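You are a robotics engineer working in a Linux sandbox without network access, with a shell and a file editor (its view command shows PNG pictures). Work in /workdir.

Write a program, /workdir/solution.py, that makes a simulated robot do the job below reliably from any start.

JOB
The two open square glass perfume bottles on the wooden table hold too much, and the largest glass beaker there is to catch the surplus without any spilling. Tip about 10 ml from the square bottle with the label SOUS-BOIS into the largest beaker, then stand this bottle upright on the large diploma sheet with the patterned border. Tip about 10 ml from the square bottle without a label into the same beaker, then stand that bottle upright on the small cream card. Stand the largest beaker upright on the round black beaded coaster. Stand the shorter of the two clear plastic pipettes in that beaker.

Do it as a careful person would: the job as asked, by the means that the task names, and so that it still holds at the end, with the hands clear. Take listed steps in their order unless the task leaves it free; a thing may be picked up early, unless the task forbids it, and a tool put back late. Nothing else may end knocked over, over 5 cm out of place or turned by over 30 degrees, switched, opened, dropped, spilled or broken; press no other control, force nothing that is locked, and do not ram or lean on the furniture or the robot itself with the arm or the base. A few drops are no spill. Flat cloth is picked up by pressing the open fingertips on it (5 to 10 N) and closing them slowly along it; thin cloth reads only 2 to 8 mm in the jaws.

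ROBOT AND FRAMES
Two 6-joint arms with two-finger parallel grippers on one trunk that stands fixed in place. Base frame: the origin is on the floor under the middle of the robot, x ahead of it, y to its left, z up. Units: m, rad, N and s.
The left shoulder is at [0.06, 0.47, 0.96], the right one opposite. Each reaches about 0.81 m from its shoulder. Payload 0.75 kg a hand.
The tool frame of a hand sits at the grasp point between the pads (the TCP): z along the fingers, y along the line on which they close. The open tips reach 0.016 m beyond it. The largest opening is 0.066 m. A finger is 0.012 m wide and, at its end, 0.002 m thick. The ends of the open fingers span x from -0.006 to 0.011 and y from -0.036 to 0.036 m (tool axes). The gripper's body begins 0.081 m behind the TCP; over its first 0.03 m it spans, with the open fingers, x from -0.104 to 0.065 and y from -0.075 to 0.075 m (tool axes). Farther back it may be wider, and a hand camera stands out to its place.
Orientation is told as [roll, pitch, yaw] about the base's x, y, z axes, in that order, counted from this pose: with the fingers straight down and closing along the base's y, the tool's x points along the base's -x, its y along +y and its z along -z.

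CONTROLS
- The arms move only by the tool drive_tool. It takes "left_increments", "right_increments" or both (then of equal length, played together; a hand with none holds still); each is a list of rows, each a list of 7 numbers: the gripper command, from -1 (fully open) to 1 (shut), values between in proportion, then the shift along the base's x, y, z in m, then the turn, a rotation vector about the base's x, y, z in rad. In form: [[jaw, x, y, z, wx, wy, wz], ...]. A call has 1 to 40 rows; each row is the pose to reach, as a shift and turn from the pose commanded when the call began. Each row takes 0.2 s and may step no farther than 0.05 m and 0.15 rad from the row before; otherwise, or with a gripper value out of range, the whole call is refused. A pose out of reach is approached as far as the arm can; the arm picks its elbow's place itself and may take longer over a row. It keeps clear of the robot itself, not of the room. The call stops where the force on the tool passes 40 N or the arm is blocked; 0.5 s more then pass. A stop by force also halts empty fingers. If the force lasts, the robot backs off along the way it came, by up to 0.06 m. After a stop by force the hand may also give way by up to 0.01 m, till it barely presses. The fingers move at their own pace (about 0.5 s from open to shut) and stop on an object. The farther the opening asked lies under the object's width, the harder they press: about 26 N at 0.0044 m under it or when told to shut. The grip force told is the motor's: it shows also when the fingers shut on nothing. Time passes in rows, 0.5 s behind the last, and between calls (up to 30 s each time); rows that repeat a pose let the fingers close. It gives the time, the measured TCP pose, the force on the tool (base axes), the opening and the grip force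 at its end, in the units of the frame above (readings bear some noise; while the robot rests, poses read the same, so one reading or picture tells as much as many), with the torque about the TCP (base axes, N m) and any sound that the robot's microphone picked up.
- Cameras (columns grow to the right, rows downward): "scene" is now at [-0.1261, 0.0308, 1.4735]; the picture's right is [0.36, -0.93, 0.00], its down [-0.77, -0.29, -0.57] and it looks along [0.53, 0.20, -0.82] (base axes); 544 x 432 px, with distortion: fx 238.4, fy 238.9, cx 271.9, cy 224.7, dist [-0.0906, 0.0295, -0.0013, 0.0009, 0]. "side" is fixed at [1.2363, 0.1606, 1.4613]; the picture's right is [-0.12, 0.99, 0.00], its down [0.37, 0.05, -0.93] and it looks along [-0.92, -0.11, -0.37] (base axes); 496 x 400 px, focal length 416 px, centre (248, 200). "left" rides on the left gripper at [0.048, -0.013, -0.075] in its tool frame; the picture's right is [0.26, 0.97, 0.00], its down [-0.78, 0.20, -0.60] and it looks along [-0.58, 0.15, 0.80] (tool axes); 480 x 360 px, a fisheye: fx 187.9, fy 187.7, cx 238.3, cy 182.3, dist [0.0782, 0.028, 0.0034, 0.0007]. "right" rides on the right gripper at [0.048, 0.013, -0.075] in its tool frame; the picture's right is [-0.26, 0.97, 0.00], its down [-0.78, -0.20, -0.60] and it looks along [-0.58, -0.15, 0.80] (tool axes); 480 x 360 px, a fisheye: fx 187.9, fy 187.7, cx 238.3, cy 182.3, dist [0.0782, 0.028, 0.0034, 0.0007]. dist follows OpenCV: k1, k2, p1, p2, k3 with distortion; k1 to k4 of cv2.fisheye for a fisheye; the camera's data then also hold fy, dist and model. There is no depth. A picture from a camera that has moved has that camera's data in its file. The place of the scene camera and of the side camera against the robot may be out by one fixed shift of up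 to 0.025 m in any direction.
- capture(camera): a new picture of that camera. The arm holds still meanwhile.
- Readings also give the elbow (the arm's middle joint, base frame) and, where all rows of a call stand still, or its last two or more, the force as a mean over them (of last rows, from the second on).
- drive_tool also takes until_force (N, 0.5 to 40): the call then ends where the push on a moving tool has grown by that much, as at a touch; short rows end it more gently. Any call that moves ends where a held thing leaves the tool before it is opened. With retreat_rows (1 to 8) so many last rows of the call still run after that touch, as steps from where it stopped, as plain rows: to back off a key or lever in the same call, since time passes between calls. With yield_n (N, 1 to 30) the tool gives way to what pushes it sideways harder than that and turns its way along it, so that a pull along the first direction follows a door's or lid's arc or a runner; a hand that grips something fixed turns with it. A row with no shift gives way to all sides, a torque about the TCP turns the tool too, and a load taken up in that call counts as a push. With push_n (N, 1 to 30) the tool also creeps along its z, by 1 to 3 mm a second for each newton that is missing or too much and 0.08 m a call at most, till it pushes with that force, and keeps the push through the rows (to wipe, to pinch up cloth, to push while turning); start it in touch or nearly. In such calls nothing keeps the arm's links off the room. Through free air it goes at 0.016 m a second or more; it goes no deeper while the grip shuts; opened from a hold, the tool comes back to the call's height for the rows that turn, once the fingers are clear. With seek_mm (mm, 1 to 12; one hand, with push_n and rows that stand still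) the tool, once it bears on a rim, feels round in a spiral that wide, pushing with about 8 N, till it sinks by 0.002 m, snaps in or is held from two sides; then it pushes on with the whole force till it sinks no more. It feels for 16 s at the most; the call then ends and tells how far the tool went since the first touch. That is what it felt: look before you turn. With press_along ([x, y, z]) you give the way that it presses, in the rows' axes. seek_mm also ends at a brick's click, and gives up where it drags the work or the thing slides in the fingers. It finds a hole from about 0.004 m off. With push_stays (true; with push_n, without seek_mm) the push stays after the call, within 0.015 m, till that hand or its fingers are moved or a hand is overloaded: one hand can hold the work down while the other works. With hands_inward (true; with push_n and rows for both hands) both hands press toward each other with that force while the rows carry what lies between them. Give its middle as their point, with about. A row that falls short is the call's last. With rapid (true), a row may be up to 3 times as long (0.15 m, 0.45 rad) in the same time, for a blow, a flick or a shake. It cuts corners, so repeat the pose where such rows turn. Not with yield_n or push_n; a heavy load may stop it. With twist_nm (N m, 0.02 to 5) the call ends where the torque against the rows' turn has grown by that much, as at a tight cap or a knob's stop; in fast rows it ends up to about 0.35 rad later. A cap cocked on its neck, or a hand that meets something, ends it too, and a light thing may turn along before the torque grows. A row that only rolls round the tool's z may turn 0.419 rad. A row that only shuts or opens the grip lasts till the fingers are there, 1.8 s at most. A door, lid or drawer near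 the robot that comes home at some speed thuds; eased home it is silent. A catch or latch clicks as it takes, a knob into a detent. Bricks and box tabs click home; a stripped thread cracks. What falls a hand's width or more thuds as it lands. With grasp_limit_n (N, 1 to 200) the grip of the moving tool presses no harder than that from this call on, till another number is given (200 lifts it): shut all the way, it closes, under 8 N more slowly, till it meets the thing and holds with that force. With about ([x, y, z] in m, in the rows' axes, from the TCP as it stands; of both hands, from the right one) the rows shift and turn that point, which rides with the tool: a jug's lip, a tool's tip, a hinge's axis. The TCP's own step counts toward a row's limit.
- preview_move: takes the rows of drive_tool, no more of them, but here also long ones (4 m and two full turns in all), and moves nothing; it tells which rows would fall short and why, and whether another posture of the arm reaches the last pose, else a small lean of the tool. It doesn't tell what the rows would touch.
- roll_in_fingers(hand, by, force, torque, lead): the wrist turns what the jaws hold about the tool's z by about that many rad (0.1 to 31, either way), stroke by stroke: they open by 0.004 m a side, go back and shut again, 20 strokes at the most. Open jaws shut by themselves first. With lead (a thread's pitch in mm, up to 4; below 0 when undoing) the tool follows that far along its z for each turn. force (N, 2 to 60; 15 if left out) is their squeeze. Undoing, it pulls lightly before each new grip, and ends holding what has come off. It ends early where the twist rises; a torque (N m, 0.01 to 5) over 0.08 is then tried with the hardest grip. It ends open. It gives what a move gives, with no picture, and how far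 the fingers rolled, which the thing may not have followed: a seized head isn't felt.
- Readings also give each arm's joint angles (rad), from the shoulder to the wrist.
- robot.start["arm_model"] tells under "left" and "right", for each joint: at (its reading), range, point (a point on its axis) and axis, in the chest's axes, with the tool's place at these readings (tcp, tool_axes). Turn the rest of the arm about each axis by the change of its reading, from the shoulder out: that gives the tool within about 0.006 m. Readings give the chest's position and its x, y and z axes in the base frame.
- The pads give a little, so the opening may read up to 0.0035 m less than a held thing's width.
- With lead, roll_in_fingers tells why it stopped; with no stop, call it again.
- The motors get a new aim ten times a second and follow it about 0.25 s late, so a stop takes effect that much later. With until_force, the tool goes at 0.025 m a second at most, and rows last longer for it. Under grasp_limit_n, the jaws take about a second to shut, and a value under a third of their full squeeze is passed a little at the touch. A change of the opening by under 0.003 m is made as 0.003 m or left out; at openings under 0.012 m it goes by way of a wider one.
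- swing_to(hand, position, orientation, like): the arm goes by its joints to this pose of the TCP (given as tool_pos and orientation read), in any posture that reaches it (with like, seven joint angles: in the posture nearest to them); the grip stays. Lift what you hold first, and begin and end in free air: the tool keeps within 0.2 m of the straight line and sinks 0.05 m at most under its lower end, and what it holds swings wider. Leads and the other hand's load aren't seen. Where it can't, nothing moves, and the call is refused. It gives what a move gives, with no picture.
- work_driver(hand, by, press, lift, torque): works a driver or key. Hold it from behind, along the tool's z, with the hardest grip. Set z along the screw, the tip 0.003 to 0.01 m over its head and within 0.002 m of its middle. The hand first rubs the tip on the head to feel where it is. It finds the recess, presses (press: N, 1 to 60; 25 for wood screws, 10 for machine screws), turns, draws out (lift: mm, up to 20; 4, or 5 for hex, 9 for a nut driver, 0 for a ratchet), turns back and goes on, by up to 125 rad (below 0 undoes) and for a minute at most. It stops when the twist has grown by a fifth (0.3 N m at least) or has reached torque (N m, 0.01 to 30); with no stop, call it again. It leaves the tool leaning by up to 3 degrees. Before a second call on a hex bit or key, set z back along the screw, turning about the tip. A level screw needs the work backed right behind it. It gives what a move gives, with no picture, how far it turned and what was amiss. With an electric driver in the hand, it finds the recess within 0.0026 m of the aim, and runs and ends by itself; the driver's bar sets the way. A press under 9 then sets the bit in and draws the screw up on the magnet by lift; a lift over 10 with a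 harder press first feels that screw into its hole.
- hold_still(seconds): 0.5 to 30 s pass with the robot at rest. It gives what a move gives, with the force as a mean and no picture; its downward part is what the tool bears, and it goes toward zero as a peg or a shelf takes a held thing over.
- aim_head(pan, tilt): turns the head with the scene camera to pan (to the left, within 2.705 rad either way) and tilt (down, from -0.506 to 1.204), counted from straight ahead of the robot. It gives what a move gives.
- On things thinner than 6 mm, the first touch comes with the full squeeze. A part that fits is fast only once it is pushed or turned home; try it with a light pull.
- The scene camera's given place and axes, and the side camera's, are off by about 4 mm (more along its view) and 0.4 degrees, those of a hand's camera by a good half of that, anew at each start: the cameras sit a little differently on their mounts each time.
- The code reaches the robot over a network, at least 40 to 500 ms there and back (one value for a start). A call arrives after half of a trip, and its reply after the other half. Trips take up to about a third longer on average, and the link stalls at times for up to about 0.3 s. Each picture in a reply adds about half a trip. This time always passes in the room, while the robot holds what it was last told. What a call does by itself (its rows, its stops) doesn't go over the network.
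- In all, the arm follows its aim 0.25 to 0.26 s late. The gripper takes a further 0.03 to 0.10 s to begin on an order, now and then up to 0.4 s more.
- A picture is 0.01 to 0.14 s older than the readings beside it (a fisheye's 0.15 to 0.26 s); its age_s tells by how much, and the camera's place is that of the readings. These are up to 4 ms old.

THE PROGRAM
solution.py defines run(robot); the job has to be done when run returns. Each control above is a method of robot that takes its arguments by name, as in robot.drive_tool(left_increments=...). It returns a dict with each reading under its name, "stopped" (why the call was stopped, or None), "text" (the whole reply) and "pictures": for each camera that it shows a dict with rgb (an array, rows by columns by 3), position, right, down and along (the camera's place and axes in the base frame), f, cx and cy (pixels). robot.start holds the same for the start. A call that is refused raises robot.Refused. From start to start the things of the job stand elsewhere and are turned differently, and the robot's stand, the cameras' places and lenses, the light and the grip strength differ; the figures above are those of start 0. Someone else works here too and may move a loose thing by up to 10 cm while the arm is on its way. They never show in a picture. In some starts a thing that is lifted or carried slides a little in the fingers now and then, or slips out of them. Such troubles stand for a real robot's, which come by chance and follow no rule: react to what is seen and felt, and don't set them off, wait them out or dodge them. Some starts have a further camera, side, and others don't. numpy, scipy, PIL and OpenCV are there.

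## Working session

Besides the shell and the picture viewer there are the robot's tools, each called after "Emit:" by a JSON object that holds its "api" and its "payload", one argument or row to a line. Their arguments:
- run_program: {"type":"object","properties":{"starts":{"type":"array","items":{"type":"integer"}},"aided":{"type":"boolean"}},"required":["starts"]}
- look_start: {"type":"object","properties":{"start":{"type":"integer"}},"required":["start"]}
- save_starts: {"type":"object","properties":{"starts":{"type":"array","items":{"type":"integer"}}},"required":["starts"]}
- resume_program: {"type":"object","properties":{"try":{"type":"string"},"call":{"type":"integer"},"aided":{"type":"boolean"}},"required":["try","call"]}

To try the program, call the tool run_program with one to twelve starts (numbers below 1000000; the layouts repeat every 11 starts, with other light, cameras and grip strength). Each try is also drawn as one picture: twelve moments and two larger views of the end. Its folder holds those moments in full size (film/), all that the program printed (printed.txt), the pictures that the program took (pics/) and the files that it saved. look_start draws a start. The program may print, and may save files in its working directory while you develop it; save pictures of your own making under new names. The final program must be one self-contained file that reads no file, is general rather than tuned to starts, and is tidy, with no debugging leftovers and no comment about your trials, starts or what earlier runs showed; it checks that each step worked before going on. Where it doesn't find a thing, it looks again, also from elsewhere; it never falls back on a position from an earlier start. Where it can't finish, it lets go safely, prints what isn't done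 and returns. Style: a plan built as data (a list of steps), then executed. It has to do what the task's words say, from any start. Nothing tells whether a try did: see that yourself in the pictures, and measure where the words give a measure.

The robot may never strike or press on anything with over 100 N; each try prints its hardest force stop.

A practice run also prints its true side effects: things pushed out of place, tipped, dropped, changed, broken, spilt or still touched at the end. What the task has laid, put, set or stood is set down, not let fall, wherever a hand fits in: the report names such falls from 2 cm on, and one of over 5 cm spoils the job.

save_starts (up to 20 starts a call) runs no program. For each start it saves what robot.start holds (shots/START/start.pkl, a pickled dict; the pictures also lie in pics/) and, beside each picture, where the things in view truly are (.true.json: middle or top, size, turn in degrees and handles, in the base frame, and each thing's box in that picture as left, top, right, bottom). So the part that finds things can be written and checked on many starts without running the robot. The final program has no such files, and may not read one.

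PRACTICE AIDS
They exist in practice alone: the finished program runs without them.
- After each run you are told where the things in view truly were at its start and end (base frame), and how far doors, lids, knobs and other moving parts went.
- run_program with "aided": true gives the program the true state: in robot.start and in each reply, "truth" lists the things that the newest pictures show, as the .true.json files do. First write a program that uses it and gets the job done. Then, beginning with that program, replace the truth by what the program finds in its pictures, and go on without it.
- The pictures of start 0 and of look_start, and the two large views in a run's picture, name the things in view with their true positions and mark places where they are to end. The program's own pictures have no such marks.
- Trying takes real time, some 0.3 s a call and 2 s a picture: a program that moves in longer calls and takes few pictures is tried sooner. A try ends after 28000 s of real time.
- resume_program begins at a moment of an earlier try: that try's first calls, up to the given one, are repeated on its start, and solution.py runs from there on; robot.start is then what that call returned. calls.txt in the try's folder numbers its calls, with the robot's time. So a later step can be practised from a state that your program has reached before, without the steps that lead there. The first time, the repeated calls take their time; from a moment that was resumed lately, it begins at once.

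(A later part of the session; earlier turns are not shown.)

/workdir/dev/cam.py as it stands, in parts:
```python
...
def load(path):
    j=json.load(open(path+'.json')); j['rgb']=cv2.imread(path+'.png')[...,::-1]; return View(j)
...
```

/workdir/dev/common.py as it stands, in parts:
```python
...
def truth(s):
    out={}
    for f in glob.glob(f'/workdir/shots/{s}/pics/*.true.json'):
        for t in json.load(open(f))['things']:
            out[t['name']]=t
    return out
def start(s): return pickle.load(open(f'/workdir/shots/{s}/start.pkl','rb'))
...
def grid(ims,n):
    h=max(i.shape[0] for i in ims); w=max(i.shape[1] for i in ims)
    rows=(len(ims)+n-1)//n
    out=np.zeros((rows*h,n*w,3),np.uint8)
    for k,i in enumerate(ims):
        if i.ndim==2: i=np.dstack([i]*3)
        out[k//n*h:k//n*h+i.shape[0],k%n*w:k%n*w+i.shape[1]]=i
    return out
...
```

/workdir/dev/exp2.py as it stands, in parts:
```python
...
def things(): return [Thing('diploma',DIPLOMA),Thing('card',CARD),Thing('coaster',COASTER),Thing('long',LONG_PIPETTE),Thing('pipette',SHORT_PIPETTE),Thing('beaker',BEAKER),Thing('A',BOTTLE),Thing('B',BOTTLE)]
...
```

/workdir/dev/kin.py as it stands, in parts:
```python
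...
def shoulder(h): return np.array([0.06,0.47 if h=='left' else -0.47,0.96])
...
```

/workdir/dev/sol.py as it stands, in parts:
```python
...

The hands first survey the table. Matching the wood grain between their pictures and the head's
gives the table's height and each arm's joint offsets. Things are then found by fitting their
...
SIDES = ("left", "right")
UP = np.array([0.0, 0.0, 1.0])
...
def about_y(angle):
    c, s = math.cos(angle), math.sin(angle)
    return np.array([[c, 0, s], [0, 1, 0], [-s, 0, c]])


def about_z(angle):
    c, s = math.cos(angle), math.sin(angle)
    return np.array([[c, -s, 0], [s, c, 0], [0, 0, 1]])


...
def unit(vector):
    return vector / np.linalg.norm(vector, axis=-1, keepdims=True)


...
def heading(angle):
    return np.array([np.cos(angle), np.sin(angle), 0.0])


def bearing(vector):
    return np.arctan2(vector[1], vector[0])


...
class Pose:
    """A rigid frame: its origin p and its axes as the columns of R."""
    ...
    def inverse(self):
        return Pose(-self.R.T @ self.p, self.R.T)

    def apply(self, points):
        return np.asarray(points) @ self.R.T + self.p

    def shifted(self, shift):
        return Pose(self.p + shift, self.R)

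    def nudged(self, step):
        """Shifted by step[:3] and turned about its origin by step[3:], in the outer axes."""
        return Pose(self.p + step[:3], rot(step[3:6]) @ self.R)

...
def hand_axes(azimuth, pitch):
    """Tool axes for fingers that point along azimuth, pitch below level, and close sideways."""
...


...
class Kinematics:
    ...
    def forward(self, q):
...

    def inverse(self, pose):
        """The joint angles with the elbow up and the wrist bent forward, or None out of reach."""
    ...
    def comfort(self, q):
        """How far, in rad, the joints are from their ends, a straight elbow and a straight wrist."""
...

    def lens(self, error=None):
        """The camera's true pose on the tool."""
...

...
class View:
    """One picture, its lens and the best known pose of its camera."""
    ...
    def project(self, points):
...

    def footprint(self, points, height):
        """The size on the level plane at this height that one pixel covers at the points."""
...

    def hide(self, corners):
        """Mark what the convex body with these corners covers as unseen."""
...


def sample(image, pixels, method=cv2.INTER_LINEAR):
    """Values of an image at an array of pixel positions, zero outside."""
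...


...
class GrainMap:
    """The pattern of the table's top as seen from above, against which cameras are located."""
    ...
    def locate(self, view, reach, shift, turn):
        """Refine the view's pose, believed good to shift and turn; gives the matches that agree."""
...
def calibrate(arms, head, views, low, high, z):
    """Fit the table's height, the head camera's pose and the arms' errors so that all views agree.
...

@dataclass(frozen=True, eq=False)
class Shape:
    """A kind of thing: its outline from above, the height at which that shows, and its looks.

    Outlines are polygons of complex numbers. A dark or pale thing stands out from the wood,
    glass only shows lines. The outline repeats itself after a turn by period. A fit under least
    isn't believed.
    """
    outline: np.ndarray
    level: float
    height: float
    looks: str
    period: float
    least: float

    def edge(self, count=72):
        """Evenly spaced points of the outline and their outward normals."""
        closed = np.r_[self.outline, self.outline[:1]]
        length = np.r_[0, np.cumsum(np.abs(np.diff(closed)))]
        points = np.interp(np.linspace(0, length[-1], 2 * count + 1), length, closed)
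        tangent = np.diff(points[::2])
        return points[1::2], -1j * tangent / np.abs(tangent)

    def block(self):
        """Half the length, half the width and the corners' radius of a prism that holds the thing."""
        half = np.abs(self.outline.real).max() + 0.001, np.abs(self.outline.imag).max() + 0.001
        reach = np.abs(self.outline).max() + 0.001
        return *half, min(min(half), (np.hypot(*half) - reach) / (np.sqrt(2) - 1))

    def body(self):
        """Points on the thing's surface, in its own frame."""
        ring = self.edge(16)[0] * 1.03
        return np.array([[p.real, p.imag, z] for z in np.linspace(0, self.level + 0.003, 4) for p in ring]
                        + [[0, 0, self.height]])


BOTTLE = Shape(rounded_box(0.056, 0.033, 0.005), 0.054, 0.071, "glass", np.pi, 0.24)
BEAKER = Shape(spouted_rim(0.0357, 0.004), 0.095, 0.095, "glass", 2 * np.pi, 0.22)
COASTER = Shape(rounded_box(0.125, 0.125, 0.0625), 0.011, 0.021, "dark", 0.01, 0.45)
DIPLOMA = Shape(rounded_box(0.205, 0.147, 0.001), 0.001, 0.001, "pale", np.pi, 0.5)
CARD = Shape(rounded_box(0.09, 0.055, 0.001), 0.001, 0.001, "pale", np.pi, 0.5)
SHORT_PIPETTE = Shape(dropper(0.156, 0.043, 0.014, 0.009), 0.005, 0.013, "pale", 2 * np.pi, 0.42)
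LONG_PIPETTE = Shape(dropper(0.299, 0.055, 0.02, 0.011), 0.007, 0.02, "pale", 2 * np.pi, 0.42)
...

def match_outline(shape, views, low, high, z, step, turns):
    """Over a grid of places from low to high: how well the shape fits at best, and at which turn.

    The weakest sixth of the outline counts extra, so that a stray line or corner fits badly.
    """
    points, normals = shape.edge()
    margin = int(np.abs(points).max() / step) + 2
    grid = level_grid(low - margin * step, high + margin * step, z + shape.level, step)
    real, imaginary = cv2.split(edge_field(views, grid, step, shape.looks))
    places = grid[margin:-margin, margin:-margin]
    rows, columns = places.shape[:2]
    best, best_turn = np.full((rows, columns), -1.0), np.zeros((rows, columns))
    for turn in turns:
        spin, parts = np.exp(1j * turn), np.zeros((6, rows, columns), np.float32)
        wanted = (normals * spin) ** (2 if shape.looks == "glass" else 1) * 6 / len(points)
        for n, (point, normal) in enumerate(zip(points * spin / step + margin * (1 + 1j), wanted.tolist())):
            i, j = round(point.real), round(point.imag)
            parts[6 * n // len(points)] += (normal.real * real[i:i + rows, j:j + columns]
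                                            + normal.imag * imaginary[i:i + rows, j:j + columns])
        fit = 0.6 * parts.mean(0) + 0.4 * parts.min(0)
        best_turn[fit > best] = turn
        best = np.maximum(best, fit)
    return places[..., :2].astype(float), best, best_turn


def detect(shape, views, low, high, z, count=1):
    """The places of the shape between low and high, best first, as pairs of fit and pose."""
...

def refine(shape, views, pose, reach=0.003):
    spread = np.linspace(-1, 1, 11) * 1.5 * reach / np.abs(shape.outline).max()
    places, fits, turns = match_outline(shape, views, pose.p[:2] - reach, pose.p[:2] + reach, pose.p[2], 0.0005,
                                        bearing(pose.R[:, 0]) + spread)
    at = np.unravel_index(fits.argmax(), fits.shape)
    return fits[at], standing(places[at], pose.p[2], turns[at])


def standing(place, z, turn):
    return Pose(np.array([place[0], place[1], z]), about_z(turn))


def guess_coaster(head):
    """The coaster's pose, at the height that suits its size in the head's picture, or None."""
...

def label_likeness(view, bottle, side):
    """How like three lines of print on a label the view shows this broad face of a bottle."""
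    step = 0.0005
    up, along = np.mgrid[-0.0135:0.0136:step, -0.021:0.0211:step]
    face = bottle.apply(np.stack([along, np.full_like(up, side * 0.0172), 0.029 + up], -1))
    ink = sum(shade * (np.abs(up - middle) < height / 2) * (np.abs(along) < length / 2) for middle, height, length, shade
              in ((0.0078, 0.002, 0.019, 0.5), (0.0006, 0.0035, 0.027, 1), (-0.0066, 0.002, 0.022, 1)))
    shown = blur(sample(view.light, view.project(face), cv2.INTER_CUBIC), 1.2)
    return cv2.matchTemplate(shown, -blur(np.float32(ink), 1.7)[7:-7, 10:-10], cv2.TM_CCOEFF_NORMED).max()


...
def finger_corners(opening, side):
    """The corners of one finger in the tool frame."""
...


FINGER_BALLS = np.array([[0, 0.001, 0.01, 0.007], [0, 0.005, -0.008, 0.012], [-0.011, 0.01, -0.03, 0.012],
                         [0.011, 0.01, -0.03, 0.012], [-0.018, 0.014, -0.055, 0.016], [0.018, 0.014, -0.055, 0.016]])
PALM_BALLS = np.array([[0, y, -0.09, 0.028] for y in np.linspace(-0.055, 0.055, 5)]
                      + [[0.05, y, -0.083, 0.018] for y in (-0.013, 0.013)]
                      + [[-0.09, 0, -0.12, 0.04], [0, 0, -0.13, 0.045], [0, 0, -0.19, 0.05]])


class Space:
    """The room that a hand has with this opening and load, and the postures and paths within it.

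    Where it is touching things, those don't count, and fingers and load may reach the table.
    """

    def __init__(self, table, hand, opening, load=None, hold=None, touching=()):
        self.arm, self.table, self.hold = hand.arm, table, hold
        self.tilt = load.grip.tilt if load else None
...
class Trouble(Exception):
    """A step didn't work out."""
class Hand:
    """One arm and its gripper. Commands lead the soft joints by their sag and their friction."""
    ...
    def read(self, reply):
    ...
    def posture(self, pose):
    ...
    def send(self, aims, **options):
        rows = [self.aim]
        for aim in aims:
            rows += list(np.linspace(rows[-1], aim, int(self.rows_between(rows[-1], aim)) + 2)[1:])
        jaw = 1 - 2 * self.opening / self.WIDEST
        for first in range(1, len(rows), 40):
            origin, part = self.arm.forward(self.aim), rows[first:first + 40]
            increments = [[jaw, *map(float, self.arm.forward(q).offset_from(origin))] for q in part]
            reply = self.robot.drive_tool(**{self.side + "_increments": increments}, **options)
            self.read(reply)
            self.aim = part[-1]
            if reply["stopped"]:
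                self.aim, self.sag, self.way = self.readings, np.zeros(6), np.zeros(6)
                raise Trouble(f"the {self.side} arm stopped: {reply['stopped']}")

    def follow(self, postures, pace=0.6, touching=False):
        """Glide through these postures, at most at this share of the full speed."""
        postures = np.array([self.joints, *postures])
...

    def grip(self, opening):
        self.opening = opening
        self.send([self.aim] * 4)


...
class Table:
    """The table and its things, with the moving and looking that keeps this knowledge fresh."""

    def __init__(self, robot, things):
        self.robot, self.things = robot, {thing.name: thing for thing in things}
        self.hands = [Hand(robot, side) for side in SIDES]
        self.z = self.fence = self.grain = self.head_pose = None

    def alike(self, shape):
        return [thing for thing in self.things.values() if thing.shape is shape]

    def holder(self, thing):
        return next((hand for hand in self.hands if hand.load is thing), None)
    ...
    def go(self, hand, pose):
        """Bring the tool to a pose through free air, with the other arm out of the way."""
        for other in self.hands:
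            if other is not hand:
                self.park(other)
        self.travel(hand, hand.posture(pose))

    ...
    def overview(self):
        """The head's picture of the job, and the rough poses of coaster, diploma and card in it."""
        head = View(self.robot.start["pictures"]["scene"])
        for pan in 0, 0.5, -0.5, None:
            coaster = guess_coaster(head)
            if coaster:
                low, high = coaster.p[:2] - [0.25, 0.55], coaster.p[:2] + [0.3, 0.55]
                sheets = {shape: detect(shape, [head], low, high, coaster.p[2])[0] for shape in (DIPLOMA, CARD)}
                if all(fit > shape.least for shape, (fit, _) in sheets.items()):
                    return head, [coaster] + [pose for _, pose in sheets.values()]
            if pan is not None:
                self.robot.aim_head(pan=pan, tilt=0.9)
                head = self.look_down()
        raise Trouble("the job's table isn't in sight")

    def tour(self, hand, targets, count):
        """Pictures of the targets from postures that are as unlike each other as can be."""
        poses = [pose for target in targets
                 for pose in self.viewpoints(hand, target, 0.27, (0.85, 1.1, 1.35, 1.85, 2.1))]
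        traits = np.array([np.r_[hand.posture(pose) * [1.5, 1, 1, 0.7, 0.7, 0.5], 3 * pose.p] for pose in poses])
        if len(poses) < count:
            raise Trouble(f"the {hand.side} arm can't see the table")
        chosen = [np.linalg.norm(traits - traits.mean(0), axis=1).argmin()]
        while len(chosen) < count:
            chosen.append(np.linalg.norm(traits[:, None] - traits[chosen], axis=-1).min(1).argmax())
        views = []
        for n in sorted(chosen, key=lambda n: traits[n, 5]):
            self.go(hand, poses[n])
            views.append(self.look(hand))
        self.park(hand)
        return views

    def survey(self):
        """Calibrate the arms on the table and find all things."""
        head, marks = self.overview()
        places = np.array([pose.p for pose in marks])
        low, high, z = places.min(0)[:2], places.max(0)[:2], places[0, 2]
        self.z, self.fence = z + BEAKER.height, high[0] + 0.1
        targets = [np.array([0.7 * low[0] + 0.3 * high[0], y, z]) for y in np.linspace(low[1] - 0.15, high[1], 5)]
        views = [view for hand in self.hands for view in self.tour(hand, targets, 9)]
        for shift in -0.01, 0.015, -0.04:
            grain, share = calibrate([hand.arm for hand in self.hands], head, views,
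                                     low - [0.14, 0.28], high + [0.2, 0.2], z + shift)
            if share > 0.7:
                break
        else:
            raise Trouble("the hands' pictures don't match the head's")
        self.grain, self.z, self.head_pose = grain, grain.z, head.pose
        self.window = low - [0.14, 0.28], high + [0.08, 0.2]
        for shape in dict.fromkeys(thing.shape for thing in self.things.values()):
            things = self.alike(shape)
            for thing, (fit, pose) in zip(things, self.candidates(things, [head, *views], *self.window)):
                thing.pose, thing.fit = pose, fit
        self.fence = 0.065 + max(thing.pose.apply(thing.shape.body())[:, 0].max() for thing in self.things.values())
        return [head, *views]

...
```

View /workdir/view/a.png

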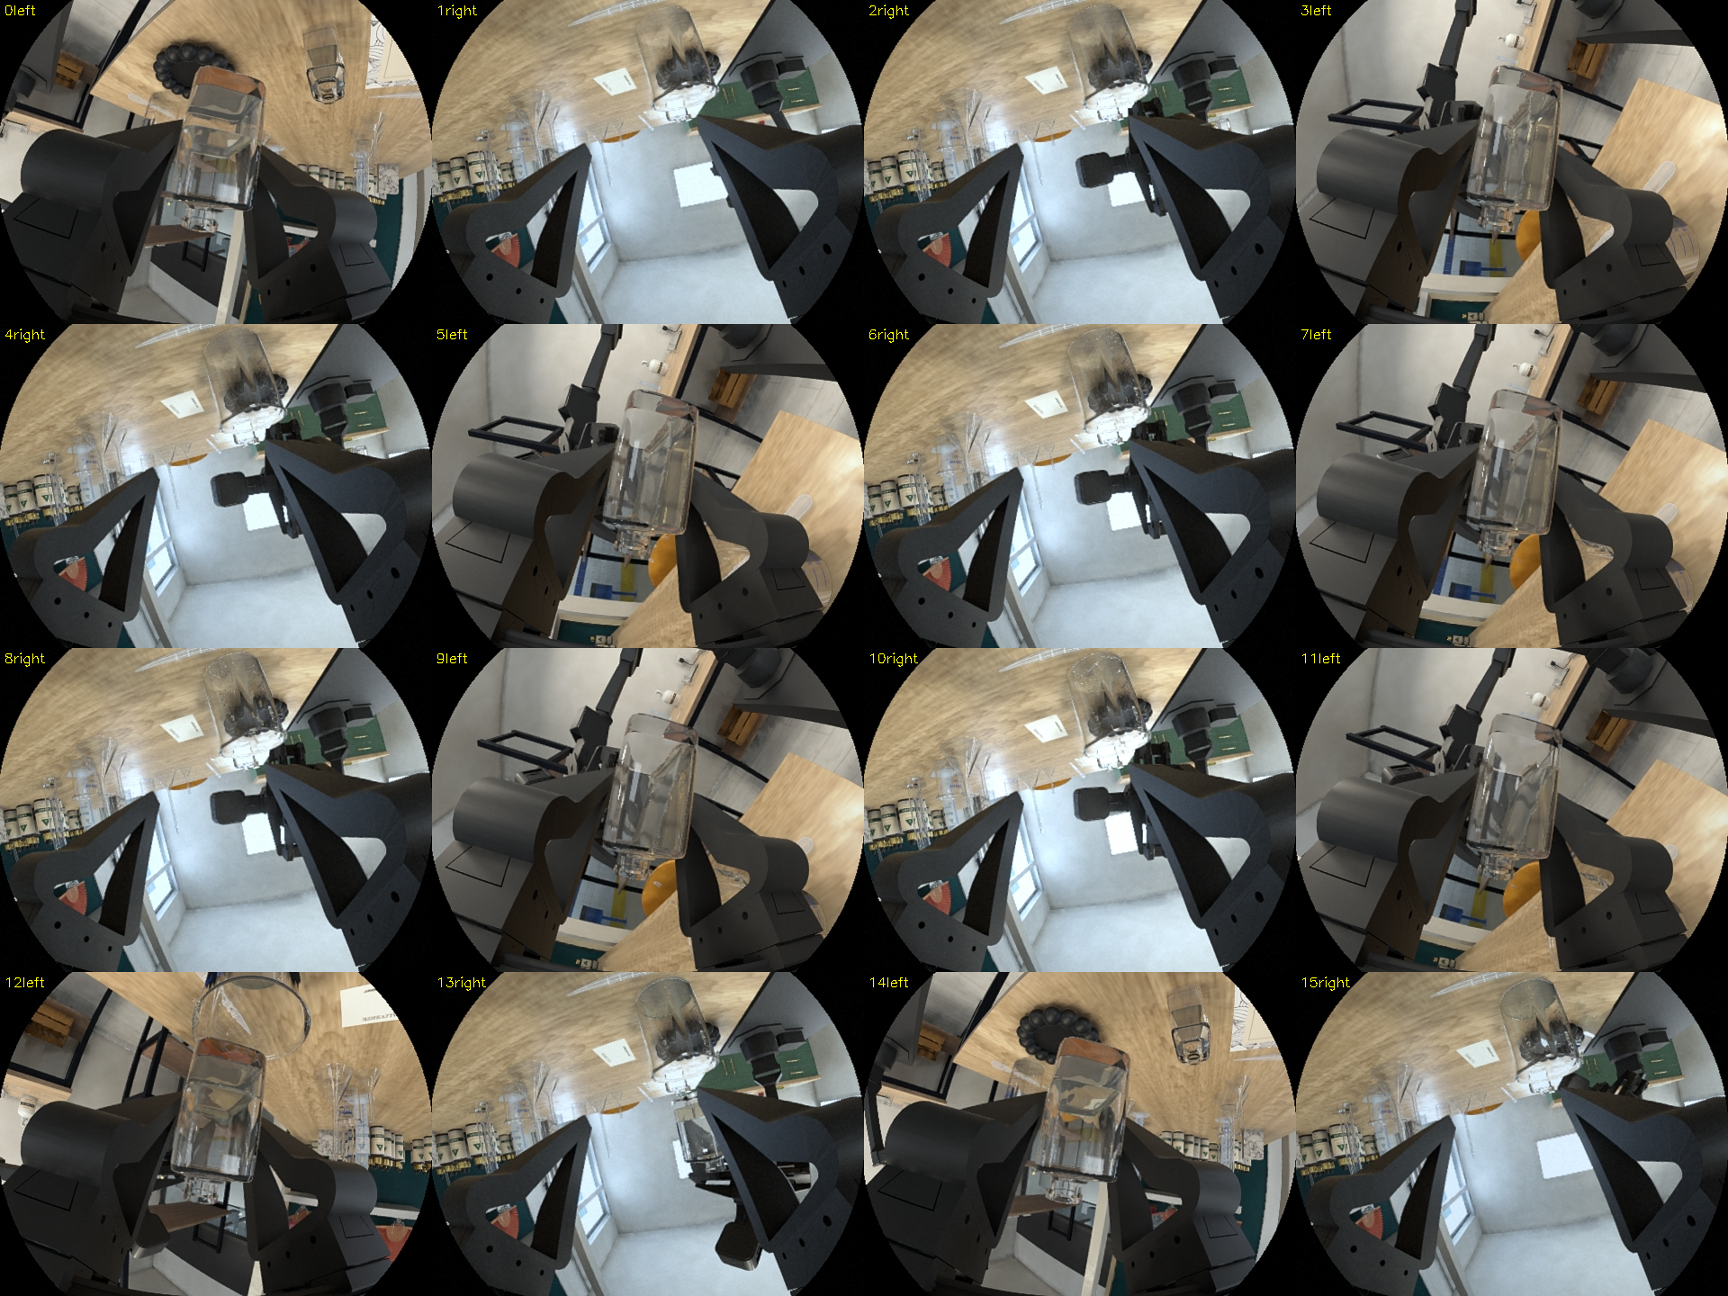

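```bash
cd /workdir && git init -q 2>/dev/null; python - <<'EOF'
import re
def sub(path, old, new, count=1):
    s=open(path).read()
    assert s.count(old)>=1, (path, old)
    open(path,'w').write(s.replace(old,new,count))

# ---- geometry
sub('src/p10_geom.py','''    def nudged(self, step):''','''    def backed(self, distance):
        return self.shifted(-distance * self.R[:, 2])

    def nudged(self, step):''')

# ---- things
p='src/p40_things.py'
sub(p,'''glass only shows lines. The outline repeats itself after a turn by period. A fit under least
    isn't believed.''','''glass only shows lines. The outline repeats itself after a turn by period. A fit under least
    isn't believed. What is stood on or in the thing rests at the height floor.''')
sub(p,'''    least: float

''','''    least: float
    floor: float = 0.001

''')
sub(p,'"glass", 2 * np.pi, 0.22)','"glass", 2 * np.pi, 0.22, 0.003)')
sub(p,'"dark", 0.01, 0.45)','"dark", 0.01, 0.45, 0.004)')
sub(p,'def match_outline(shape, views, low, high, z, step, turns):','def match_outline(shape, views, low, high, z, step, turns, strict=0.4):')
sub(p,'The weakest sixth of the outline counts extra, so that a stray line or corner fits badly.','The weakest sixth of the outline gets the weight strict, so that a stray line or corner fits badly.')
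sub(p,'fit = 0.6 * parts.mean(0) + 0.4 * parts.min(0)','fit = (1 - strict) * parts.mean(0) + strict * parts.min(0)')
sub(p,'def refine(shape, views, pose, reach=0.003):','def refine(shape, views, pose, reach=0.003, strict=0.4):')
sub(p,'bearing(pose.R[:, 0]) + spread)','bearing(pose.R[:, 0]) + spread, strict)')
sub(p,'''def standing(place, z, turn):''','''def presence(shape, views, pose):
    """The fit at this pose of as much of the outline as the views show, and that share of it."""
    edge = shape.edge()[0]
    points = pose.apply(np.c_[edge.real, edge.imag, np.full(len(edge), shape.level)])
    share = np.max([sample(view.free, view.project(points), cv2.INTER_NEAREST) for view in views], 0).mean()
    return refine(shape, views, pose, strict=0)[0] / max(share, 0.1), share


def standing(place, z, turn):''')
s=open(p).read()
a=s.index('@dataclass(frozen=True, eq=False)\nclass Grip'); b=s.index('def label_likeness')
s=s[:a]+'''@dataclass(frozen=True, eq=False)
class Grip:
    """How a kind of thing is taken.

    holds pairs each tool pose in the thing's frame with how well it is liked. The fingers come in
    from back with this opening, press with this force and must then read a gap within width. The
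    thing is carried at most at this tilt.
    """
    holds: list
    back: float
    opening: float
    force: float
    width: tuple
    tilt: float


def body_holds():
    """Grips on a bottle's broad faces, with the fingers pointing along its x."""
    return [(Pose(0.033 * UP, hand_axes(0, pitch)), -0.6 * abs(pitch - 0.85))
            for pitch in np.radians(np.arange(35, 71, 5))]


def wall_holds():
    """Pinches on the beaker's wall, away from the spout."""
    return [(Pose(0.0345 * heading(side) + 0.081 * UP, hand_axes(side + way, pitch)), 0.6 * (pitch - np.pi / 2))
            for side in np.radians(np.arange(60, 301, 20)) for way in (-np.pi / 2, np.pi / 2)
            for pitch in np.radians((90, 80, 70, 60))]


def bulb_holds():
    return [(Pose(np.array([-0.057, 0, 0.001 + 0.016 * np.sin(pitch) + 0.006 * abs(np.cos(pitch))]),
                  hand_axes(end, pitch)), -0.3 * abs(pitch - 1.2))
            for end in (0, np.pi) for pitch in np.radians(np.arange(45, 136, 10))]


GRIPS = {BOTTLE: Grip(body_holds(), 0.07, 0.06, 200, (0.029, 0.038), 0.85),
         BEAKER: Grip(wall_holds(), 0.055, 0.036, 200, (0.0008, 0.012), 0.45),
         SHORT_PIPETTE: Grip(bulb_holds(), 0.055, 0.04, 12, (0.003, 0.016), np.pi)}


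@dataclass(eq=False)
class Thing:
    """A thing of the job. Its pose lies in the middle of its foot, where it stands or last stood."""
    name: str
    shape: Shape
    pose: Pose = None

    @property
    def grip(self):
        return GRIPS[self.shape]

    def block(self):
        """The place, turn, half sizes, corner radius and top of an upright prism that holds the thing."""
        points = self.pose.apply(self.shape.body())
        if self.pose.R[2, 2] > 0.95:
            return *self.pose.p[:2], bearing(self.pose.R[:, 0]), *self.shape.block(), points[:, 2].max()
        radius = np.linalg.norm((points - self.pose.p)[:, :2], axis=1).max()
        return *self.pose.p[:2], 0, radius, radius, radius, points[:, 2].max()

    def inset(self, points):
        """How far the outermost of these points lies inside the thing's footprint."""
        local = np.abs(self.pose.inverse().apply(points))
        length, width, corner = self.shape.block()
        x, y = local[..., 0] - length + corner, local[..., 1] - width + corner
        return np.min(corner - np.where((x > 0) & (y > 0), np.hypot(x, y), np.maximum(x, y)))


'''+s[b:]
open(p,'w').write(s)

# ---- hull
p='src/p45_hull.py'
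s=open(p).read()
a=s.index('class Space:')
s=s[:a]+'''CRUISE = 0.115


class Space:
    """The room that a hand has with this opening and load, and the postures and paths within it.

    Where it is touching things, those don't count, and fingers and load may reach the table.
    """

    def __init__(self, table, hand, opening, load=None, hold=None, touching=()):
        self.arm, self.table, self.hold = hand.arm, table, hold
        self.tilt = load.grip.tilt if load else None
        finger = FINGER_BALLS + [0, opening / 2, 0, 0]
        carried = hold.inverse().apply(load.shape.body()) if load else np.zeros((0, 3))
        balls = np.r_[PALM_BALLS, finger, finger * [1, -1, 1, 1], np.pad(carried, ((0, 0), (0, 1)))]
        self.centres, self.radii = balls[:, :3], np.r_[[0.04] * 4, balls[:, 3]]
        self.floor = np.full(len(self.radii), table.z + 0.01)
        self.floor[4 + len(PALM_BALLS):] = table.z - 0.025 * bool(touching)
        blocks = [thing.block() for thing in table.things.values()
                  if thing.pose and thing is not load and thing not in touching]
        blocks += [(*other.arm.forward(other.home).p[:2], 0, 0.12, 0.12, 0.12, 2.0)
                   for other in table.hands if other is not hand]
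        x, y, turn, self.length, self.width, self.corner, self.top = np.transpose(blocks)[..., None]
        self.place, self.spin = x + 1j * y, np.exp(-1j * turn)

    def balls(self, q):
        """The centres of the balls that make up forearm, hand and load."""
        elbow, tool = self.arm.chain(q)
        forearm = np.linspace(elbow, tool.backed(self.arm.tool).p, 4, endpoint=False)
        return np.r_[forearm, tool.apply(self.centres)]

    def margin(self, q):
        """The least distance from forearm, hand and load to anything."""
        x, y, z = self.balls(q).T
        local = (x + 1j * y - self.place) * self.spin
        aside = np.hypot(np.maximum(np.abs(local.real) - self.length + self.corner, 0),
                         np.maximum(np.abs(local.imag) - self.width + self.corner, 0)) - self.corner
        above = z - self.top
        gaps = np.where((aside > 0) & (above > 0), np.hypot(aside, above), np.maximum(aside, above)).min(0)
        own_base = np.hypot(x - self.arm.shoulder[0], y - self.arm.shoulder[1]) - 0.07
        gaps[4:] = np.minimum(gaps, np.minimum(own_base, x - self.arm.shoulder[0]))[4:]
        return (np.minimum(np.minimum(gaps, z - self.floor), self.table.fence - x) - self.radii).min()

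    def height(self, pose):
        """How high above the table the lowest part of hand and load is."""
        return (pose.apply(self.centres)[:, 2] - self.radii[4:]).min() - self.table.z

    def level(self, pose):
        """Whether the load is upright enough to be carried."""
        return not self.tilt or (pose.R @ self.hold.R.T)[2, 2] >= np.cos(self.tilt)

    def ease(self, poses):
        """From 0 to 1, how roomy the tightest of these tool poses is; below 0 if one is impossible."""
        postures = []
        for pose in poses:
            postures.append(self.arm.inverse(pose))
            if postures[-1] is None or self.arm.comfort(postures[-1]) < 0.04:
                return -1
        if len(postures) > 1 and np.abs(np.diff(postures, axis=0)).max() > 1.2:
            return -1
        return min(1, *(min((self.arm.comfort(q) - 0.04) / 0.2, (self.margin(q) - 0.003) / 0.015) for q in postures))

    def stopovers(self, q, other):
        """Postures above this one and nearer to the shoulder, also turned toward the other."""
        pose = self.arm.forward(q)
        out = heading(bearing(pose.p - self.arm.shoulder))
        poses = [pose.shifted(lift * UP - back * out) for lift in (0.04, 0.08, 0.13) for back in (0, 0.07)]
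        pitch = np.arctan2(-pose.R[2, 2], -pose.R[2, 0])
        for reach, share in itertools.product((0.25, 0.36), (0, 0.33, 0.66)):
            between = q + share * (other - q)
            azimuth = bearing(self.arm.forward(between).R[:, 1]) - np.pi / 2
            for slope in pitch, np.clip(pitch, 1.0, 1.5):
                place = self.arm.shoulder + reach * heading(between[0])
                pose = Pose(place, hand_axes(azimuth, slope)).backed(-self.arm.tool)
                poses.append(pose.shifted((CRUISE + 0.025 - self.height(pose)) * UP))
        return [q for q in map(self.arm.inverse, poses) if q is not None and self.arm.comfort(q) > 0.04]

    def route(self, start, goal, cruise):
        """A short chain of postures to the goal that, away from its ends, keeps at the height cruise."""
        nodes = [start, goal] + self.stopovers(start, goal) + self.stopovers(goal, start)
        ends = np.array([self.arm.forward(q).p for q in (start, goal)])
        near = np.minimum(0.03, [self.margin(start) - 0.003, self.margin(goal) - 0.003])

        def free(q):
            pose = self.arm.forward(q)
            away = np.linalg.norm((ends - pose.p)[:, :2], axis=1)
            return (self.margin(q) >= min(0.03, *(near + 0.15 * away)) and self.level(pose)
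                    and (away.min() < 0.08 or self.height(pose) >= cruise))

        def passable(a, b):
            return all(map(free, np.linspace(a, b, int(np.abs(b - a).max() / 0.05) + 2)[1:]))

        def cost(a, b):
            return np.linalg.norm((nodes[a] - nodes[b]) * [1, 1, 1, 0.4, 0.4, 0.3]) + 0.1

        queue, reached = [(0, 0, [0])], set()
        while queue:
            _, spent, chain = heapq.heappop(queue)
            last = chain[-1]
            if last in reached or last and not passable(nodes[chain[-2]], nodes[last]):
                continue
            if last == 1:
                return [nodes[n] for n in chain[1:]]
            reached.add(last)
            for n in set(range(len(nodes))) - reached:
                heapq.heappush(queue, (spent + cost(last, n) + cost(n, 1), spent + cost(last, n), chain + [n]))
        return None
'''
s=s.replace('''[0, 0, -0.19, 0.05]])


CRUISE''','''[0, 0, -0.19, 0.05]])
CRUISE''')
open(p,'w').write(s)

# ---- hand
p='src/p50_hand.py'
sub(p,'''    def grip(self, opening):
        self.opening = opening
        self.send([self.aim] * 4)
''','''    def grip(self, opening, force=200):
        self.opening = opening
        self.send([self.aim] * 6, grasp_limit_n=force)

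    def feels(self, thing):
        return thing.grip.width[0] < self.gap < thing.grip.width[1]
''')
sub(p,'''                raise Trouble(f"the {self.side} arm stopped: {reply['stopped']}")
''','''                raise Trouble(f"the {self.side} arm stopped: {reply['stopped']}")
            if self.load and not self.feels(self.load):
                raise Trouble(f"the {self.load.name} has left the fingers")
''')
EOF
cat > src/p60_bench.py <<'EOF'


# ---------------------------------------------------------------- knowing the table

class Table:
    """The table and its things, with the moving and looking that keeps this knowledge fresh.

    Things are sought within the window, and the hands stay short of the clutter behind the fence.
    """

    def __init__(self, robot, things):
        self.robot, self.things = robot, {thing.name: thing for thing in things}
        self.hands = [Hand(robot, side) for side in SIDES]
        self.z = self.fence = self.window = self.grain = self.head_pose = None

    def holder(self, thing):
        return next((hand for hand in self.hands if hand.load is thing), None)

    def space(self, hand):
        return Space(self, hand, hand.gap, hand.load, hand.hold)

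    def travel(self, hand, posture):
        space = self.space(hand)
        route = space.route(hand.joints, posture, CRUISE) or space.route(hand.joints, posture, 0)
        if route is None:
            raise Trouble(f"there is no way for the {hand.side} arm")
        corners = [hand.joints, *route]
        hand.follow([q for a, b in zip(corners, corners[1:]) for q in np.linspace(a, b, 12)[1:]],
                    0.5 if hand.load else 0.85)

    def park(self, hand):
        if np.abs(hand.readings - hand.home).max() > 0.1:
            self.travel(hand, hand.home + hand.arm.offsets)

    def go(self, hand, pose):
        """Bring the tool to a pose through free air, with the other arm out of the way."""
        for other in self.hands:
            if other is not hand:
                self.park(other)
        self.travel(hand, hand.posture(pose))

    def look(self, hand):
        view = View(self.robot.capture(camera=hand.side)["pictures"][hand.side], hand.arm)
        tool = view.pose @ hand.arm.lens().inverse()
        for side in -1, 1:
            view.hide(tool.apply(finger_corners(hand.gap, side)))
        if hand.load:
            view.hide((tool @ hand.hold.inverse()).apply(hand.load.shape.body()[::2] * [1.1, 1.1, 1]))
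        if self.grain:
            self.grain.locate(view, 3, 0.0015, 0.004)
        return view

    def look_down(self):
        """The head's picture, with what the arms cover marked as unseen."""
        view = View(self.robot.capture(camera="scene")["pictures"]["scene"])
        view.pose = self.head_pose
        for hand in self.hands:
            space = self.space(hand)
            balls = space.balls(hand.joints)
            centres = np.r_[np.linspace(hand.arm.shoulder, balls[0], 6), balls]
            for centre, radius in zip(centres, np.r_[[0.04] * 6, space.radii]):
                size = view.focal[0] * (1.2 * radius + 0.012) / np.linalg.norm(centre - view.pose.p)
                cv2.circle(view.free, view.project(centre).astype(int).tolist(), int(size), 0, -1)
        return view

    def viewpoints(self, hand, target, distances, slopes):
        """Tool poses, high over all things, from which the camera sees the target past fingers and load."""
        space, eye, poses = self.space(hand), hand.arm.mount.p, []
        sight = unit(np.array([-0.15, 0, 1]))
        if hand.load:
            sight = unit(np.array([-0.05, 0.5 * np.sign(eye[1] - hand.hold.inverse().p[1]), 1]))
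        for azimuth, slope, distance in itertools.product(AZIMUTHS, slopes, distances):
            axes = hand_axes(azimuth, slope)
            pose = Pose(target - axes @ (distance * sight + eye), axes)
            q = hand.arm.inverse(pose)
            if (q is not None and hand.arm.comfort(q) > 0.12 and space.level(pose)
                    and space.height(pose) > CRUISE and space.margin(q) > 0.03):
                poses.append(pose)
        return poses

    def tour(self, hand, targets, distances, count):
        """Pictures of the targets from postures that are as unlike each other as can be."""
        poses = [pose for target in targets
                 for pose in self.viewpoints(hand, target, distances, (1.0, 1.25, 1.5, 2.0, 2.25))]
        if not poses:
            return []
        traits = np.array([np.r_[hand.posture(pose) * [1.5, 1, 1, 0.7, 0.7, 0.5], 3 * pose.p] for pose in poses])
        chosen = [np.linalg.norm(traits - traits.mean(0), axis=1).argmin()]
        while len(chosen) < min(count, len(poses)):
            chosen.append(np.linalg.norm(traits[:, None] - traits[chosen], axis=-1).min(1).argmax())
        views = []
        for n in sorted(chosen, key=lambda n: traits[n, 5]):
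            self.go(hand, poses[n])
            views.append(self.look(hand))
        return views

    def overview(self):
        """The head's picture of the job, and the rough poses of coaster, diploma and card in it."""
        picture = self.robot.start["pictures"]["scene"]
        for pan in 0, 0.5, -0.5, None:
            head = View(picture)
            coaster = guess_coaster(head)
            if coaster:
                low, high = coaster.p[:2] - [0.25, 0.55], coaster.p[:2] + [0.3, 0.55]
                sheets = {shape: detect(shape, [head], low, high, coaster.p[2])[0] for shape in (DIPLOMA, CARD)}
                if all(fit > shape.least for shape, (fit, _) in sheets.items()):
                    return head, [coaster] + [pose for _, pose in sheets.values()]
            if pan is not None:
                self.robot.aim_head(pan=pan, tilt=0.9)
                picture = self.robot.capture(camera="scene")["pictures"]["scene"]
        raise Trouble("the job's table isn't in sight")

    def survey(self):
        """Calibrate the arms on the table and find all things; gives the pictures taken."""
        head, marks = self.overview()
        places = np.array([pose.p for pose in marks])
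        low, high, z = places.min(0)[:2], places.max(0)[:2], places[0, 2]
        self.z, self.fence = z + 0.015, high[0] + 0.1
        self.window = low - [0.14, 0.28], high + [0.08, 0.2]
        targets = [np.array([0.7 * low[0] + 0.3 * high[0], y, z]) for y in np.linspace(low[1] - 0.15, high[1], 5)]
        views = [view for hand in self.hands for view in self.tour(hand, targets, [0.27], 9)]
        for shift in -0.01, 0.015, -0.04:
            grain, share = calibrate([hand.arm for hand in self.hands], head, views,
                                     self.window[0], self.window[1] + [0.12, 0], z + shift)
            if share > 0.7:
                break
        else:
            raise Trouble("the hands' pictures don't match the head's")
        self.grain, self.z, self.head_pose, self.fence = grain, grain.z, head.pose, high[0] + 0.09
        views.append(head)
        for thing in self.things.values():
            if not self.spot(thing, views, *self.window):
                self.find(thing)
        return views

    def spot(self, thing, views, low, high):
        """Seek the thing in the views, at a place that no other thing of its looks has taken."""
        rivals = [other for other in self.things.values()
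                  if other is not thing and other.pose and other.shape.looks == thing.shape.looks
                  and other.shape.height > 0.005 and not self.holder(other)]
        for fit, pose in detect(thing.shape, views, low, high, self.z, 4):
            if fit > thing.shape.least and all(other.inset(pose.p) < -0.006 for other in rivals):
                thing.pose = pose
                self.fence = max(self.fence, pose.apply(thing.shape.body())[:, 0].max() + 0.04)
                return True
        return False

    def find(self, thing):
        """Look for a thing from several sides: where it last was, then all over the table."""
        low, high = self.window
        hands = [hand for hand in self.hands if hand.load] or self.hands
        if thing.pose:
            last = thing.pose.p
            hand = min(hands, key=lambda hand: np.linalg.norm(hand.arm.shoulder - last))
            views = self.tour(hand, [last], [0.28, 0.34], 4) + [self.look_down()]
            if self.spot(thing, views, last[:2] - 0.12, last[:2] + 0.12):
                return
        targets = [np.array([(low[0] + high[0]) / 2, y, self.z]) for y in np.linspace(low[1], high[1], 7)]
        views = [view for hand in hands for view in self.tour(hand, targets, [0.3], 7)] + [self.look_down()]
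        if not self.spot(thing, views, low, high):
            raise Trouble(f"the {thing.name} can't be found")

    def verify(self, things, views):
        """Find those of the things anew that the views don't show in place; trouble if one has moved."""
        missed = []
        for thing in things:
            fit, share = presence(thing.shape, views, thing.pose)
            if share > 0.35 and fit < thing.shape.least:
                missed.append((thing, thing.pose))
        for thing, _ in missed:
            self.find(thing)
        for thing, before in missed:
            if np.linalg.norm((thing.pose.p - before.p)[:2]) > 0.005:
                raise Trouble(f"the {thing.name} isn't where it was")
        return not missed

    def inspect(self, hand, target, toward):
        """On the way toward a tool pose, look at the target point and make sure of the things round it."""
        goal = hand.posture(toward)
        poses = (self.viewpoints(hand, target, (0.19, 0.22, 0.25), (1.1, 1.3, 1.5, 1.8, 2.0))
                 or self.viewpoints(hand, target, (0.25, 0.3, 0.35), (0.8, 0.95, 1.1, 1.3)))
        if poses:
            self.go(hand, min(poses, key=lambda pose: np.linalg.norm(hand.posture(pose) - goal)
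                              + 10 * np.linalg.norm(pose.p - target)))
        near = [thing for thing in self.things.values() if not self.holder(thing) and thing.inset(target) > -0.2]
        self.verify(near, [self.look(hand), self.look_down()])
EOF
cat >> src/p00_head.py <<'EOF'
AZIMUTHS = np.radians(np.arange(0, 360, 15))
EOF
cat > src/p70_ways.py <<'EOF'


# ---------------------------------------------------------------- ways to use a held thing

LIFT = 0.045
LIP = np.array([0.006, 0, BOTTLE.height])
TIP = np.array([0.078, 0, 0.003])


@dataclass(frozen=True)
class Use:
    """What is to be done with a held thing: paths of its poses to choose from, each with a liking.

    With onto, the things that it comes to rest on or in, it is let go at the path's end.
    """
    paths: list
    onto: tuple = None


def descent(pose):
    return [pose.shifted(LIFT * UP), pose]


def standing_on(thing, support):
    """Upright on the support, best in its middle and with no overhang."""
    room = np.maximum(np.array(support.shape.block()[:2]) - np.abs(thing.shape.outline).max() - 0.025, 0)
    paths = []
    for offset, turn in itertools.product({(x * room[0], y * room[1]) for x in (-1, 0, 1) for y in (-1, 0, 1)},
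                                          AZIMUTHS):
        pose = support.pose @ standing(offset, support.shape.floor, turn)
        overhang = max(0.005 - support.inset(pose.apply(thing.shape.body())), 0)
        paths.append((descent(pose), -8 * np.hypot(*offset) - 50 * overhang))
    return Use(paths, (support,))


def leaning_in(beaker):
    """The pipette, tip first through the middle of the beaker's mouth, to lean toward the rim."""
    paths = []
    for azimuth, lean in itertools.product(AZIMUTHS, (-0.4, 0.4)):
        axes = about_z(azimuth) @ about_y(np.pi / 2 - lean)
        tips = (BEAKER.height + 0.02) * UP, 0.019 * np.sign(lean) * heading(azimuth) + BEAKER.floor * UP
        paths.append(([Pose(beaker.pose.p + tip - axes @ TIP, axes) for tip in tips], 0))
    return Use(paths, (beaker,))


def tipped(beaker, azimuth, tilt):
    """A bottle tilted over its narrow face, its lip over the beaker's middle and its body just clear."""
    axes = about_z(azimuth) @ about_y(tilt)
    below = LIP[2] * max(np.cos(tilt), 0) + (BOTTLE.block()[0] - LIP[0]) * np.sin(tilt)
    return Pose(beaker.pose.p + (BEAKER.height + 0.015 + below) * UP - axes @ LIP, axes)


def tipping_into(beaker, steepest):
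    return Use([([tipped(beaker, azimuth, tilt) for tilt in np.linspace(0.78, steepest, 5)], 0)
                for azimuth in AZIMUTHS])


def best_path(table, hand, thing, hold, use):
    """The score of the best path for this hold and that path, or None if there is no possible one."""
    touching = () if use.onto is None else (thing, *use.onto)
    loaded = Space(table, hand, np.mean(thing.grip.width), thing, hold, touching)
    opened = Space(table, hand, thing.grip.opening, touching=touching)
    best = None
    for path, liking in use.paths:
        if best and best[0] >= 1 + liking:
            continue
        tools = [pose @ hold for pose in path]
        ease = loaded.ease(tools)
        if ease > 0 and touching:
            ease = min(ease, opened.ease([tools[-1], tools[-1].backed(thing.grip.back)]))
        if ease > 0 and (not best or ease + liking > best[0]):
            best = ease + liking, path
    return best


def grasps(table, hand, thing, pose, hold):
    """The ways to take the thing at this pose with this hold: their ease and the thing's pose for it."""
    opened = Space(table, hand, thing.grip.opening, touching=(thing,))
    for turn in np.arange(0, 6, thing.shape.period):
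        turned = Pose(pose.p, pose.R @ about_z(turn))
        tool = turned @ hold
        ease = opened.ease([tool.backed(thing.grip.back), tool, tool.shifted(LIFT * UP)])
        if ease > 0:
            yield ease, turned


def worth(table, hand, thing, hold, uses):
    """How well a hold serves these uses in their order, up to the first that it can't."""
    total = 0
    for use in uses:
        found = best_path(table, hand, thing, hold, use)
        if not found:
            break
        total += 2 + found[0]
    return total


def bare_places(table, thing):
    """Places with the bare table under and round the thing, and no other thing close by."""
    radius = np.abs(thing.shape.outline).max()
    size = 2 * int(radius / GrainMap.STEP) + 13
    bare = cv2.erode(np.uint8(table.grain.agreement > 2), np.ones((size, size), np.uint8), borderValue=0)
    places = table.grain.grid[::2, ::2][::12, ::12][bare[::12, ::12] > 0].astype(float)
    return [place for place in places if place[0] + radius < table.fence - 0.04
            and all(other.inset(place) < -radius - 0.015 for other in table.things.values() if other is not thing)]
EOF
cat > dev/fake.py <<'EOF'
from sol import *
import sol
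from common import *
np.set_printoptions(precision=3,suppress=True,linewidth=200)
NAMES={'diploma':'diploma card','card':'scent test card','coaster':'beaded black coaster','long':'long plastic pipette','pipette':'short plastic pipette','beaker':'large glass beaker','A':'Sous-Bois perfume bottle','B':'unlabelled perfume bottle'}
SH={'diploma':DIPLOMA,'card':CARD,'coaster':COASTER,'long':LONG_PIPETTE,'pipette':SHORT_PIPETTE,'beaker':BEAKER,'A':BOTTLE,'B':BOTTLE}
class R0: pass
def fake(s):
    r=R0(); r.start=start(s); tr=truth(s)
    T=Table(r,[Thing(n,SH[n]) for n in SH]); T.z=0.94
    for n,t in T.things.items():
        k=tr.get(NAMES[n])
        if k is None: t.pose=standing([2,2],0.94,0); continue
        yaw=np.radians(k['yaw'])
        if n=='pipette': yaw=0
        if n=='long': yaw=np.pi/2
        t.pose=standing(k['centre'],0.94,yaw)
    T.fence=T.things['card'].pose.p[0]+0.09
    return T
EOF
cat > dev/t_plan.py <<'EOF'
from fake import *
import time
for s in range(11):
    T=fake(s); th=T.things; t0=time.time()
    print('start',s)
    for n,uses in (('A',lambda:[tipping_into(th['beaker'],1.85),standing_on(th['A'],th['diploma'])]),('B',lambda:[tipping_into(th['beaker'],1.85),standing_on(th['B'],th['card'])]),('beaker',lambda:[standing_on(th['beaker'],th['coaster'])]),('pipette',lambda:[leaning_in(th['beaker'])])):
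        t=th[n]; U=uses(); out=[]
        for h in T.hands:
            row=[]
            for hold,lk in t.grip.holds:
                g=max([e for e,_ in grasps(T,h,t,t.pose,hold)],default=0)
                if n in 'AB' or g>0: row.append([g]+[(best_path(T,h,t,hold,u) or [0])[0] for u in U])
            row=np.array(row).reshape(-1,len(U)+1)
            if n in 'AB': out.append(h.side[0]+' '+' '.join(''.join('.' if v==0 else str(int(np.clip(v*9.9,0,9))) for v in c) for c in row.T))
            else: out.append(h.side[0]+' %d/%d best %.2f'%((row.min(1)>0).sum() if len(row) else 0,len(row),row.min(1).max() if len(row) else 0))
        print('  ',n.ljust(8),t.pose.p[:2],out)
        if n=='A': t.pose=th['diploma'].pose
        if n=='B': t.pose=th['card'].pose
        if n=='beaker': t.pose=th['coaster'].pose.shifted(0.004*UP)
    print('   t',time.time()-t0)
EOF
cd dev && python build.py && export OMP_NUM_THREADS=1 OPENBLAS_NUM_THREADS=1 && python t_plan.py
```

```text
start 0
   A        [0.328 0.284] ['l 39999999 ........ 69999999', 'r ........ ........ ........']
   B        [0.416 0.338] ['l 59999999 ........ 69999999', 'r ........ ........ ........']
   beaker   [0.427 0.05 ] ['l 23/23 best 1.00', 'r 0/0 best 0.00']
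   pipette  [0.442 0.001] ['l 0/7 best 0.00', 'r 0/7 best 0.00']
   t 1.3850905895233154
start 1
   A        [0.289 0.018] ['l 59999999 ........ 69999999', 'r .3999998 66666666 ........']
   B        [0.354 0.098] ['l 01358998 ........ 684.....', 'r ........ 66666666 .1566368']
   beaker   [ 0.377 -0.2  ] ['l 0/0 best 0.00', 'r 92/92 best 1.00']
   pipette  [ 0.392 -0.249] ['l 0/0 best 0.00', 'r 0/17 best 0.00']
   t 2.018484115600586
start 2
   A        [ 0.365 -0.097] ['l 59999... ........ 69999999', 'r ...15789 66666664 6999863.']
   B        [ 0.465 -0.135] ['l ........ ........ ........', 'r .3999999 66666664 03566668']
   beaker   [ 0.477 -0.35 ] ['l 0/0 best 0.00', 'r 89/89 best 1.00']
   pipette  [2. 2.] ['l 0/0 best 0.00', 'r 0/0 best 0.00']
   t 1.6001393795013428
start 3
   A        [0.339 0.031] ['l ........ ........ 69999999', 'r ........ 66666666 44......']
   B        [0.45  0.062] ['l 59999998 ........ 694.....', 'r 590..... 66666666 .1666368']
   beaker   [ 0.377 -0.2  ] ['l 0/0 best 0.00', 'r 92/92 best 1.00']
   pipette  [ 0.392 -0.249] ['l 0/0 best 0.00', 'r 0/17 best 0.00']
   t 1.9545657634735107
start 4
   A        [0.343 0.347] ['l 59999999 ........ 69999999', 'r ........ ........ ........']
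   B        [0.433 0.291] ['l 49999999 ........ 68899999', 'r ........ ........ ........']
   beaker   [0.427 0.05 ] ['l 23/23 best 1.00', 'r 0/0 best 0.00']
   pipette  [0.442 0.001] ['l 0/7 best 0.00', 'r 0/7 best 0.00']
   t 1.2049925327301025
start 5
   A        [0.375 0.266] ['l .3899999 ........ 69999999', 'r ........ 11101666 ........']
   B        [0.421 0.344] ['l ..037999 ........ 68899999', 'r ........ 11101666 ........']
   beaker   [ 0.358 -0.072] ['l 4/4 best 0.94', 'r 0/62 best 0.00']
   pipette  [0.442 0.001] ['l 0/7 best 0.00', 'r 0/7 best 0.00']
   t 1.98500657081604
start 6
   A        [ 0.388 -0.036] ['l ........ ........ 69999999', 'r .3999999 66666666 00......']
   B        [0.383 0.047] ['l 59988877 ........ ........', 'r 550..... 66666666 .1566668']
   beaker   [ 0.427 -0.25 ] ['l 0/0 best 0.00', 'r 90/90 best 1.00']
   pipette  [ 0.442 -0.299] ['l 0/0 best 0.00', 'r 0/17 best 0.00']
   t 2.1559927463531494
start 7
   A        [0.274 0.01 ] ['l .5999999 ........ 69999999', 'r ........ 66666666 44......']
   B        [0.366 0.03 ] ['l 59999999 ........ 684.....', 'r 3....... 66666666 .1566368']
   beaker   [ 0.377 -0.2  ] ['l 0/0 best 0.00', 'r 92/92 best 1.00']
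   pipette  [ 0.392 -0.249] ['l 0/0 best 0.00', 'r 0/17 best 0.00']
   t 2.5381245613098145
start 8
   A        [0.283 0.249] ['l ..799999 ........ 69999999', 'r ........ ........ ........']
   B        [0.364 0.257] ['l .0999999 ........ 68899999', 'r ........ ........ ........']
   beaker   [0.377 0.   ] ['l 19/19 best 1.00', 'r 0/15 best 0.00']
   pipette  [ 0.392 -0.049] ['l 0/5 best 0.00', 'r 0/13 best 0.00']
   t 2.172959804534912
start 9
   A        [0.302 0.212] ['l ..999999 ........ 69999999', 'r ........ ........ ........']
   B        [0.389 0.248] ['l .0999999 ........ 68899999', 'r ........ ........ ........']
   beaker   [0.377 0.   ] ['l 19/19 best 1.00', 'r 0/15 best 0.00']
   pipette  [ 0.392 -0.049] ['l 0/5 best 0.00', 'r 0/13 best 0.00']
   t 2.14900541305542
start 10
   A        [0.284 0.259] ['l 59999999 ........ 69999999', 'r ........ ........ ........']
   B        [0.366 0.218] ['l 59999999 ........ 68899999', 'r ........ ........ ........']
   beaker   [0.377 0.   ] ['l 19/19 best 1.00', 'r 0/15 best 0.00']
   pipette  [ 0.392 -0.049] ['l 0/5 best 0.00', 'r 0/13 best 0.00']
   t 2.5533905029296875
```

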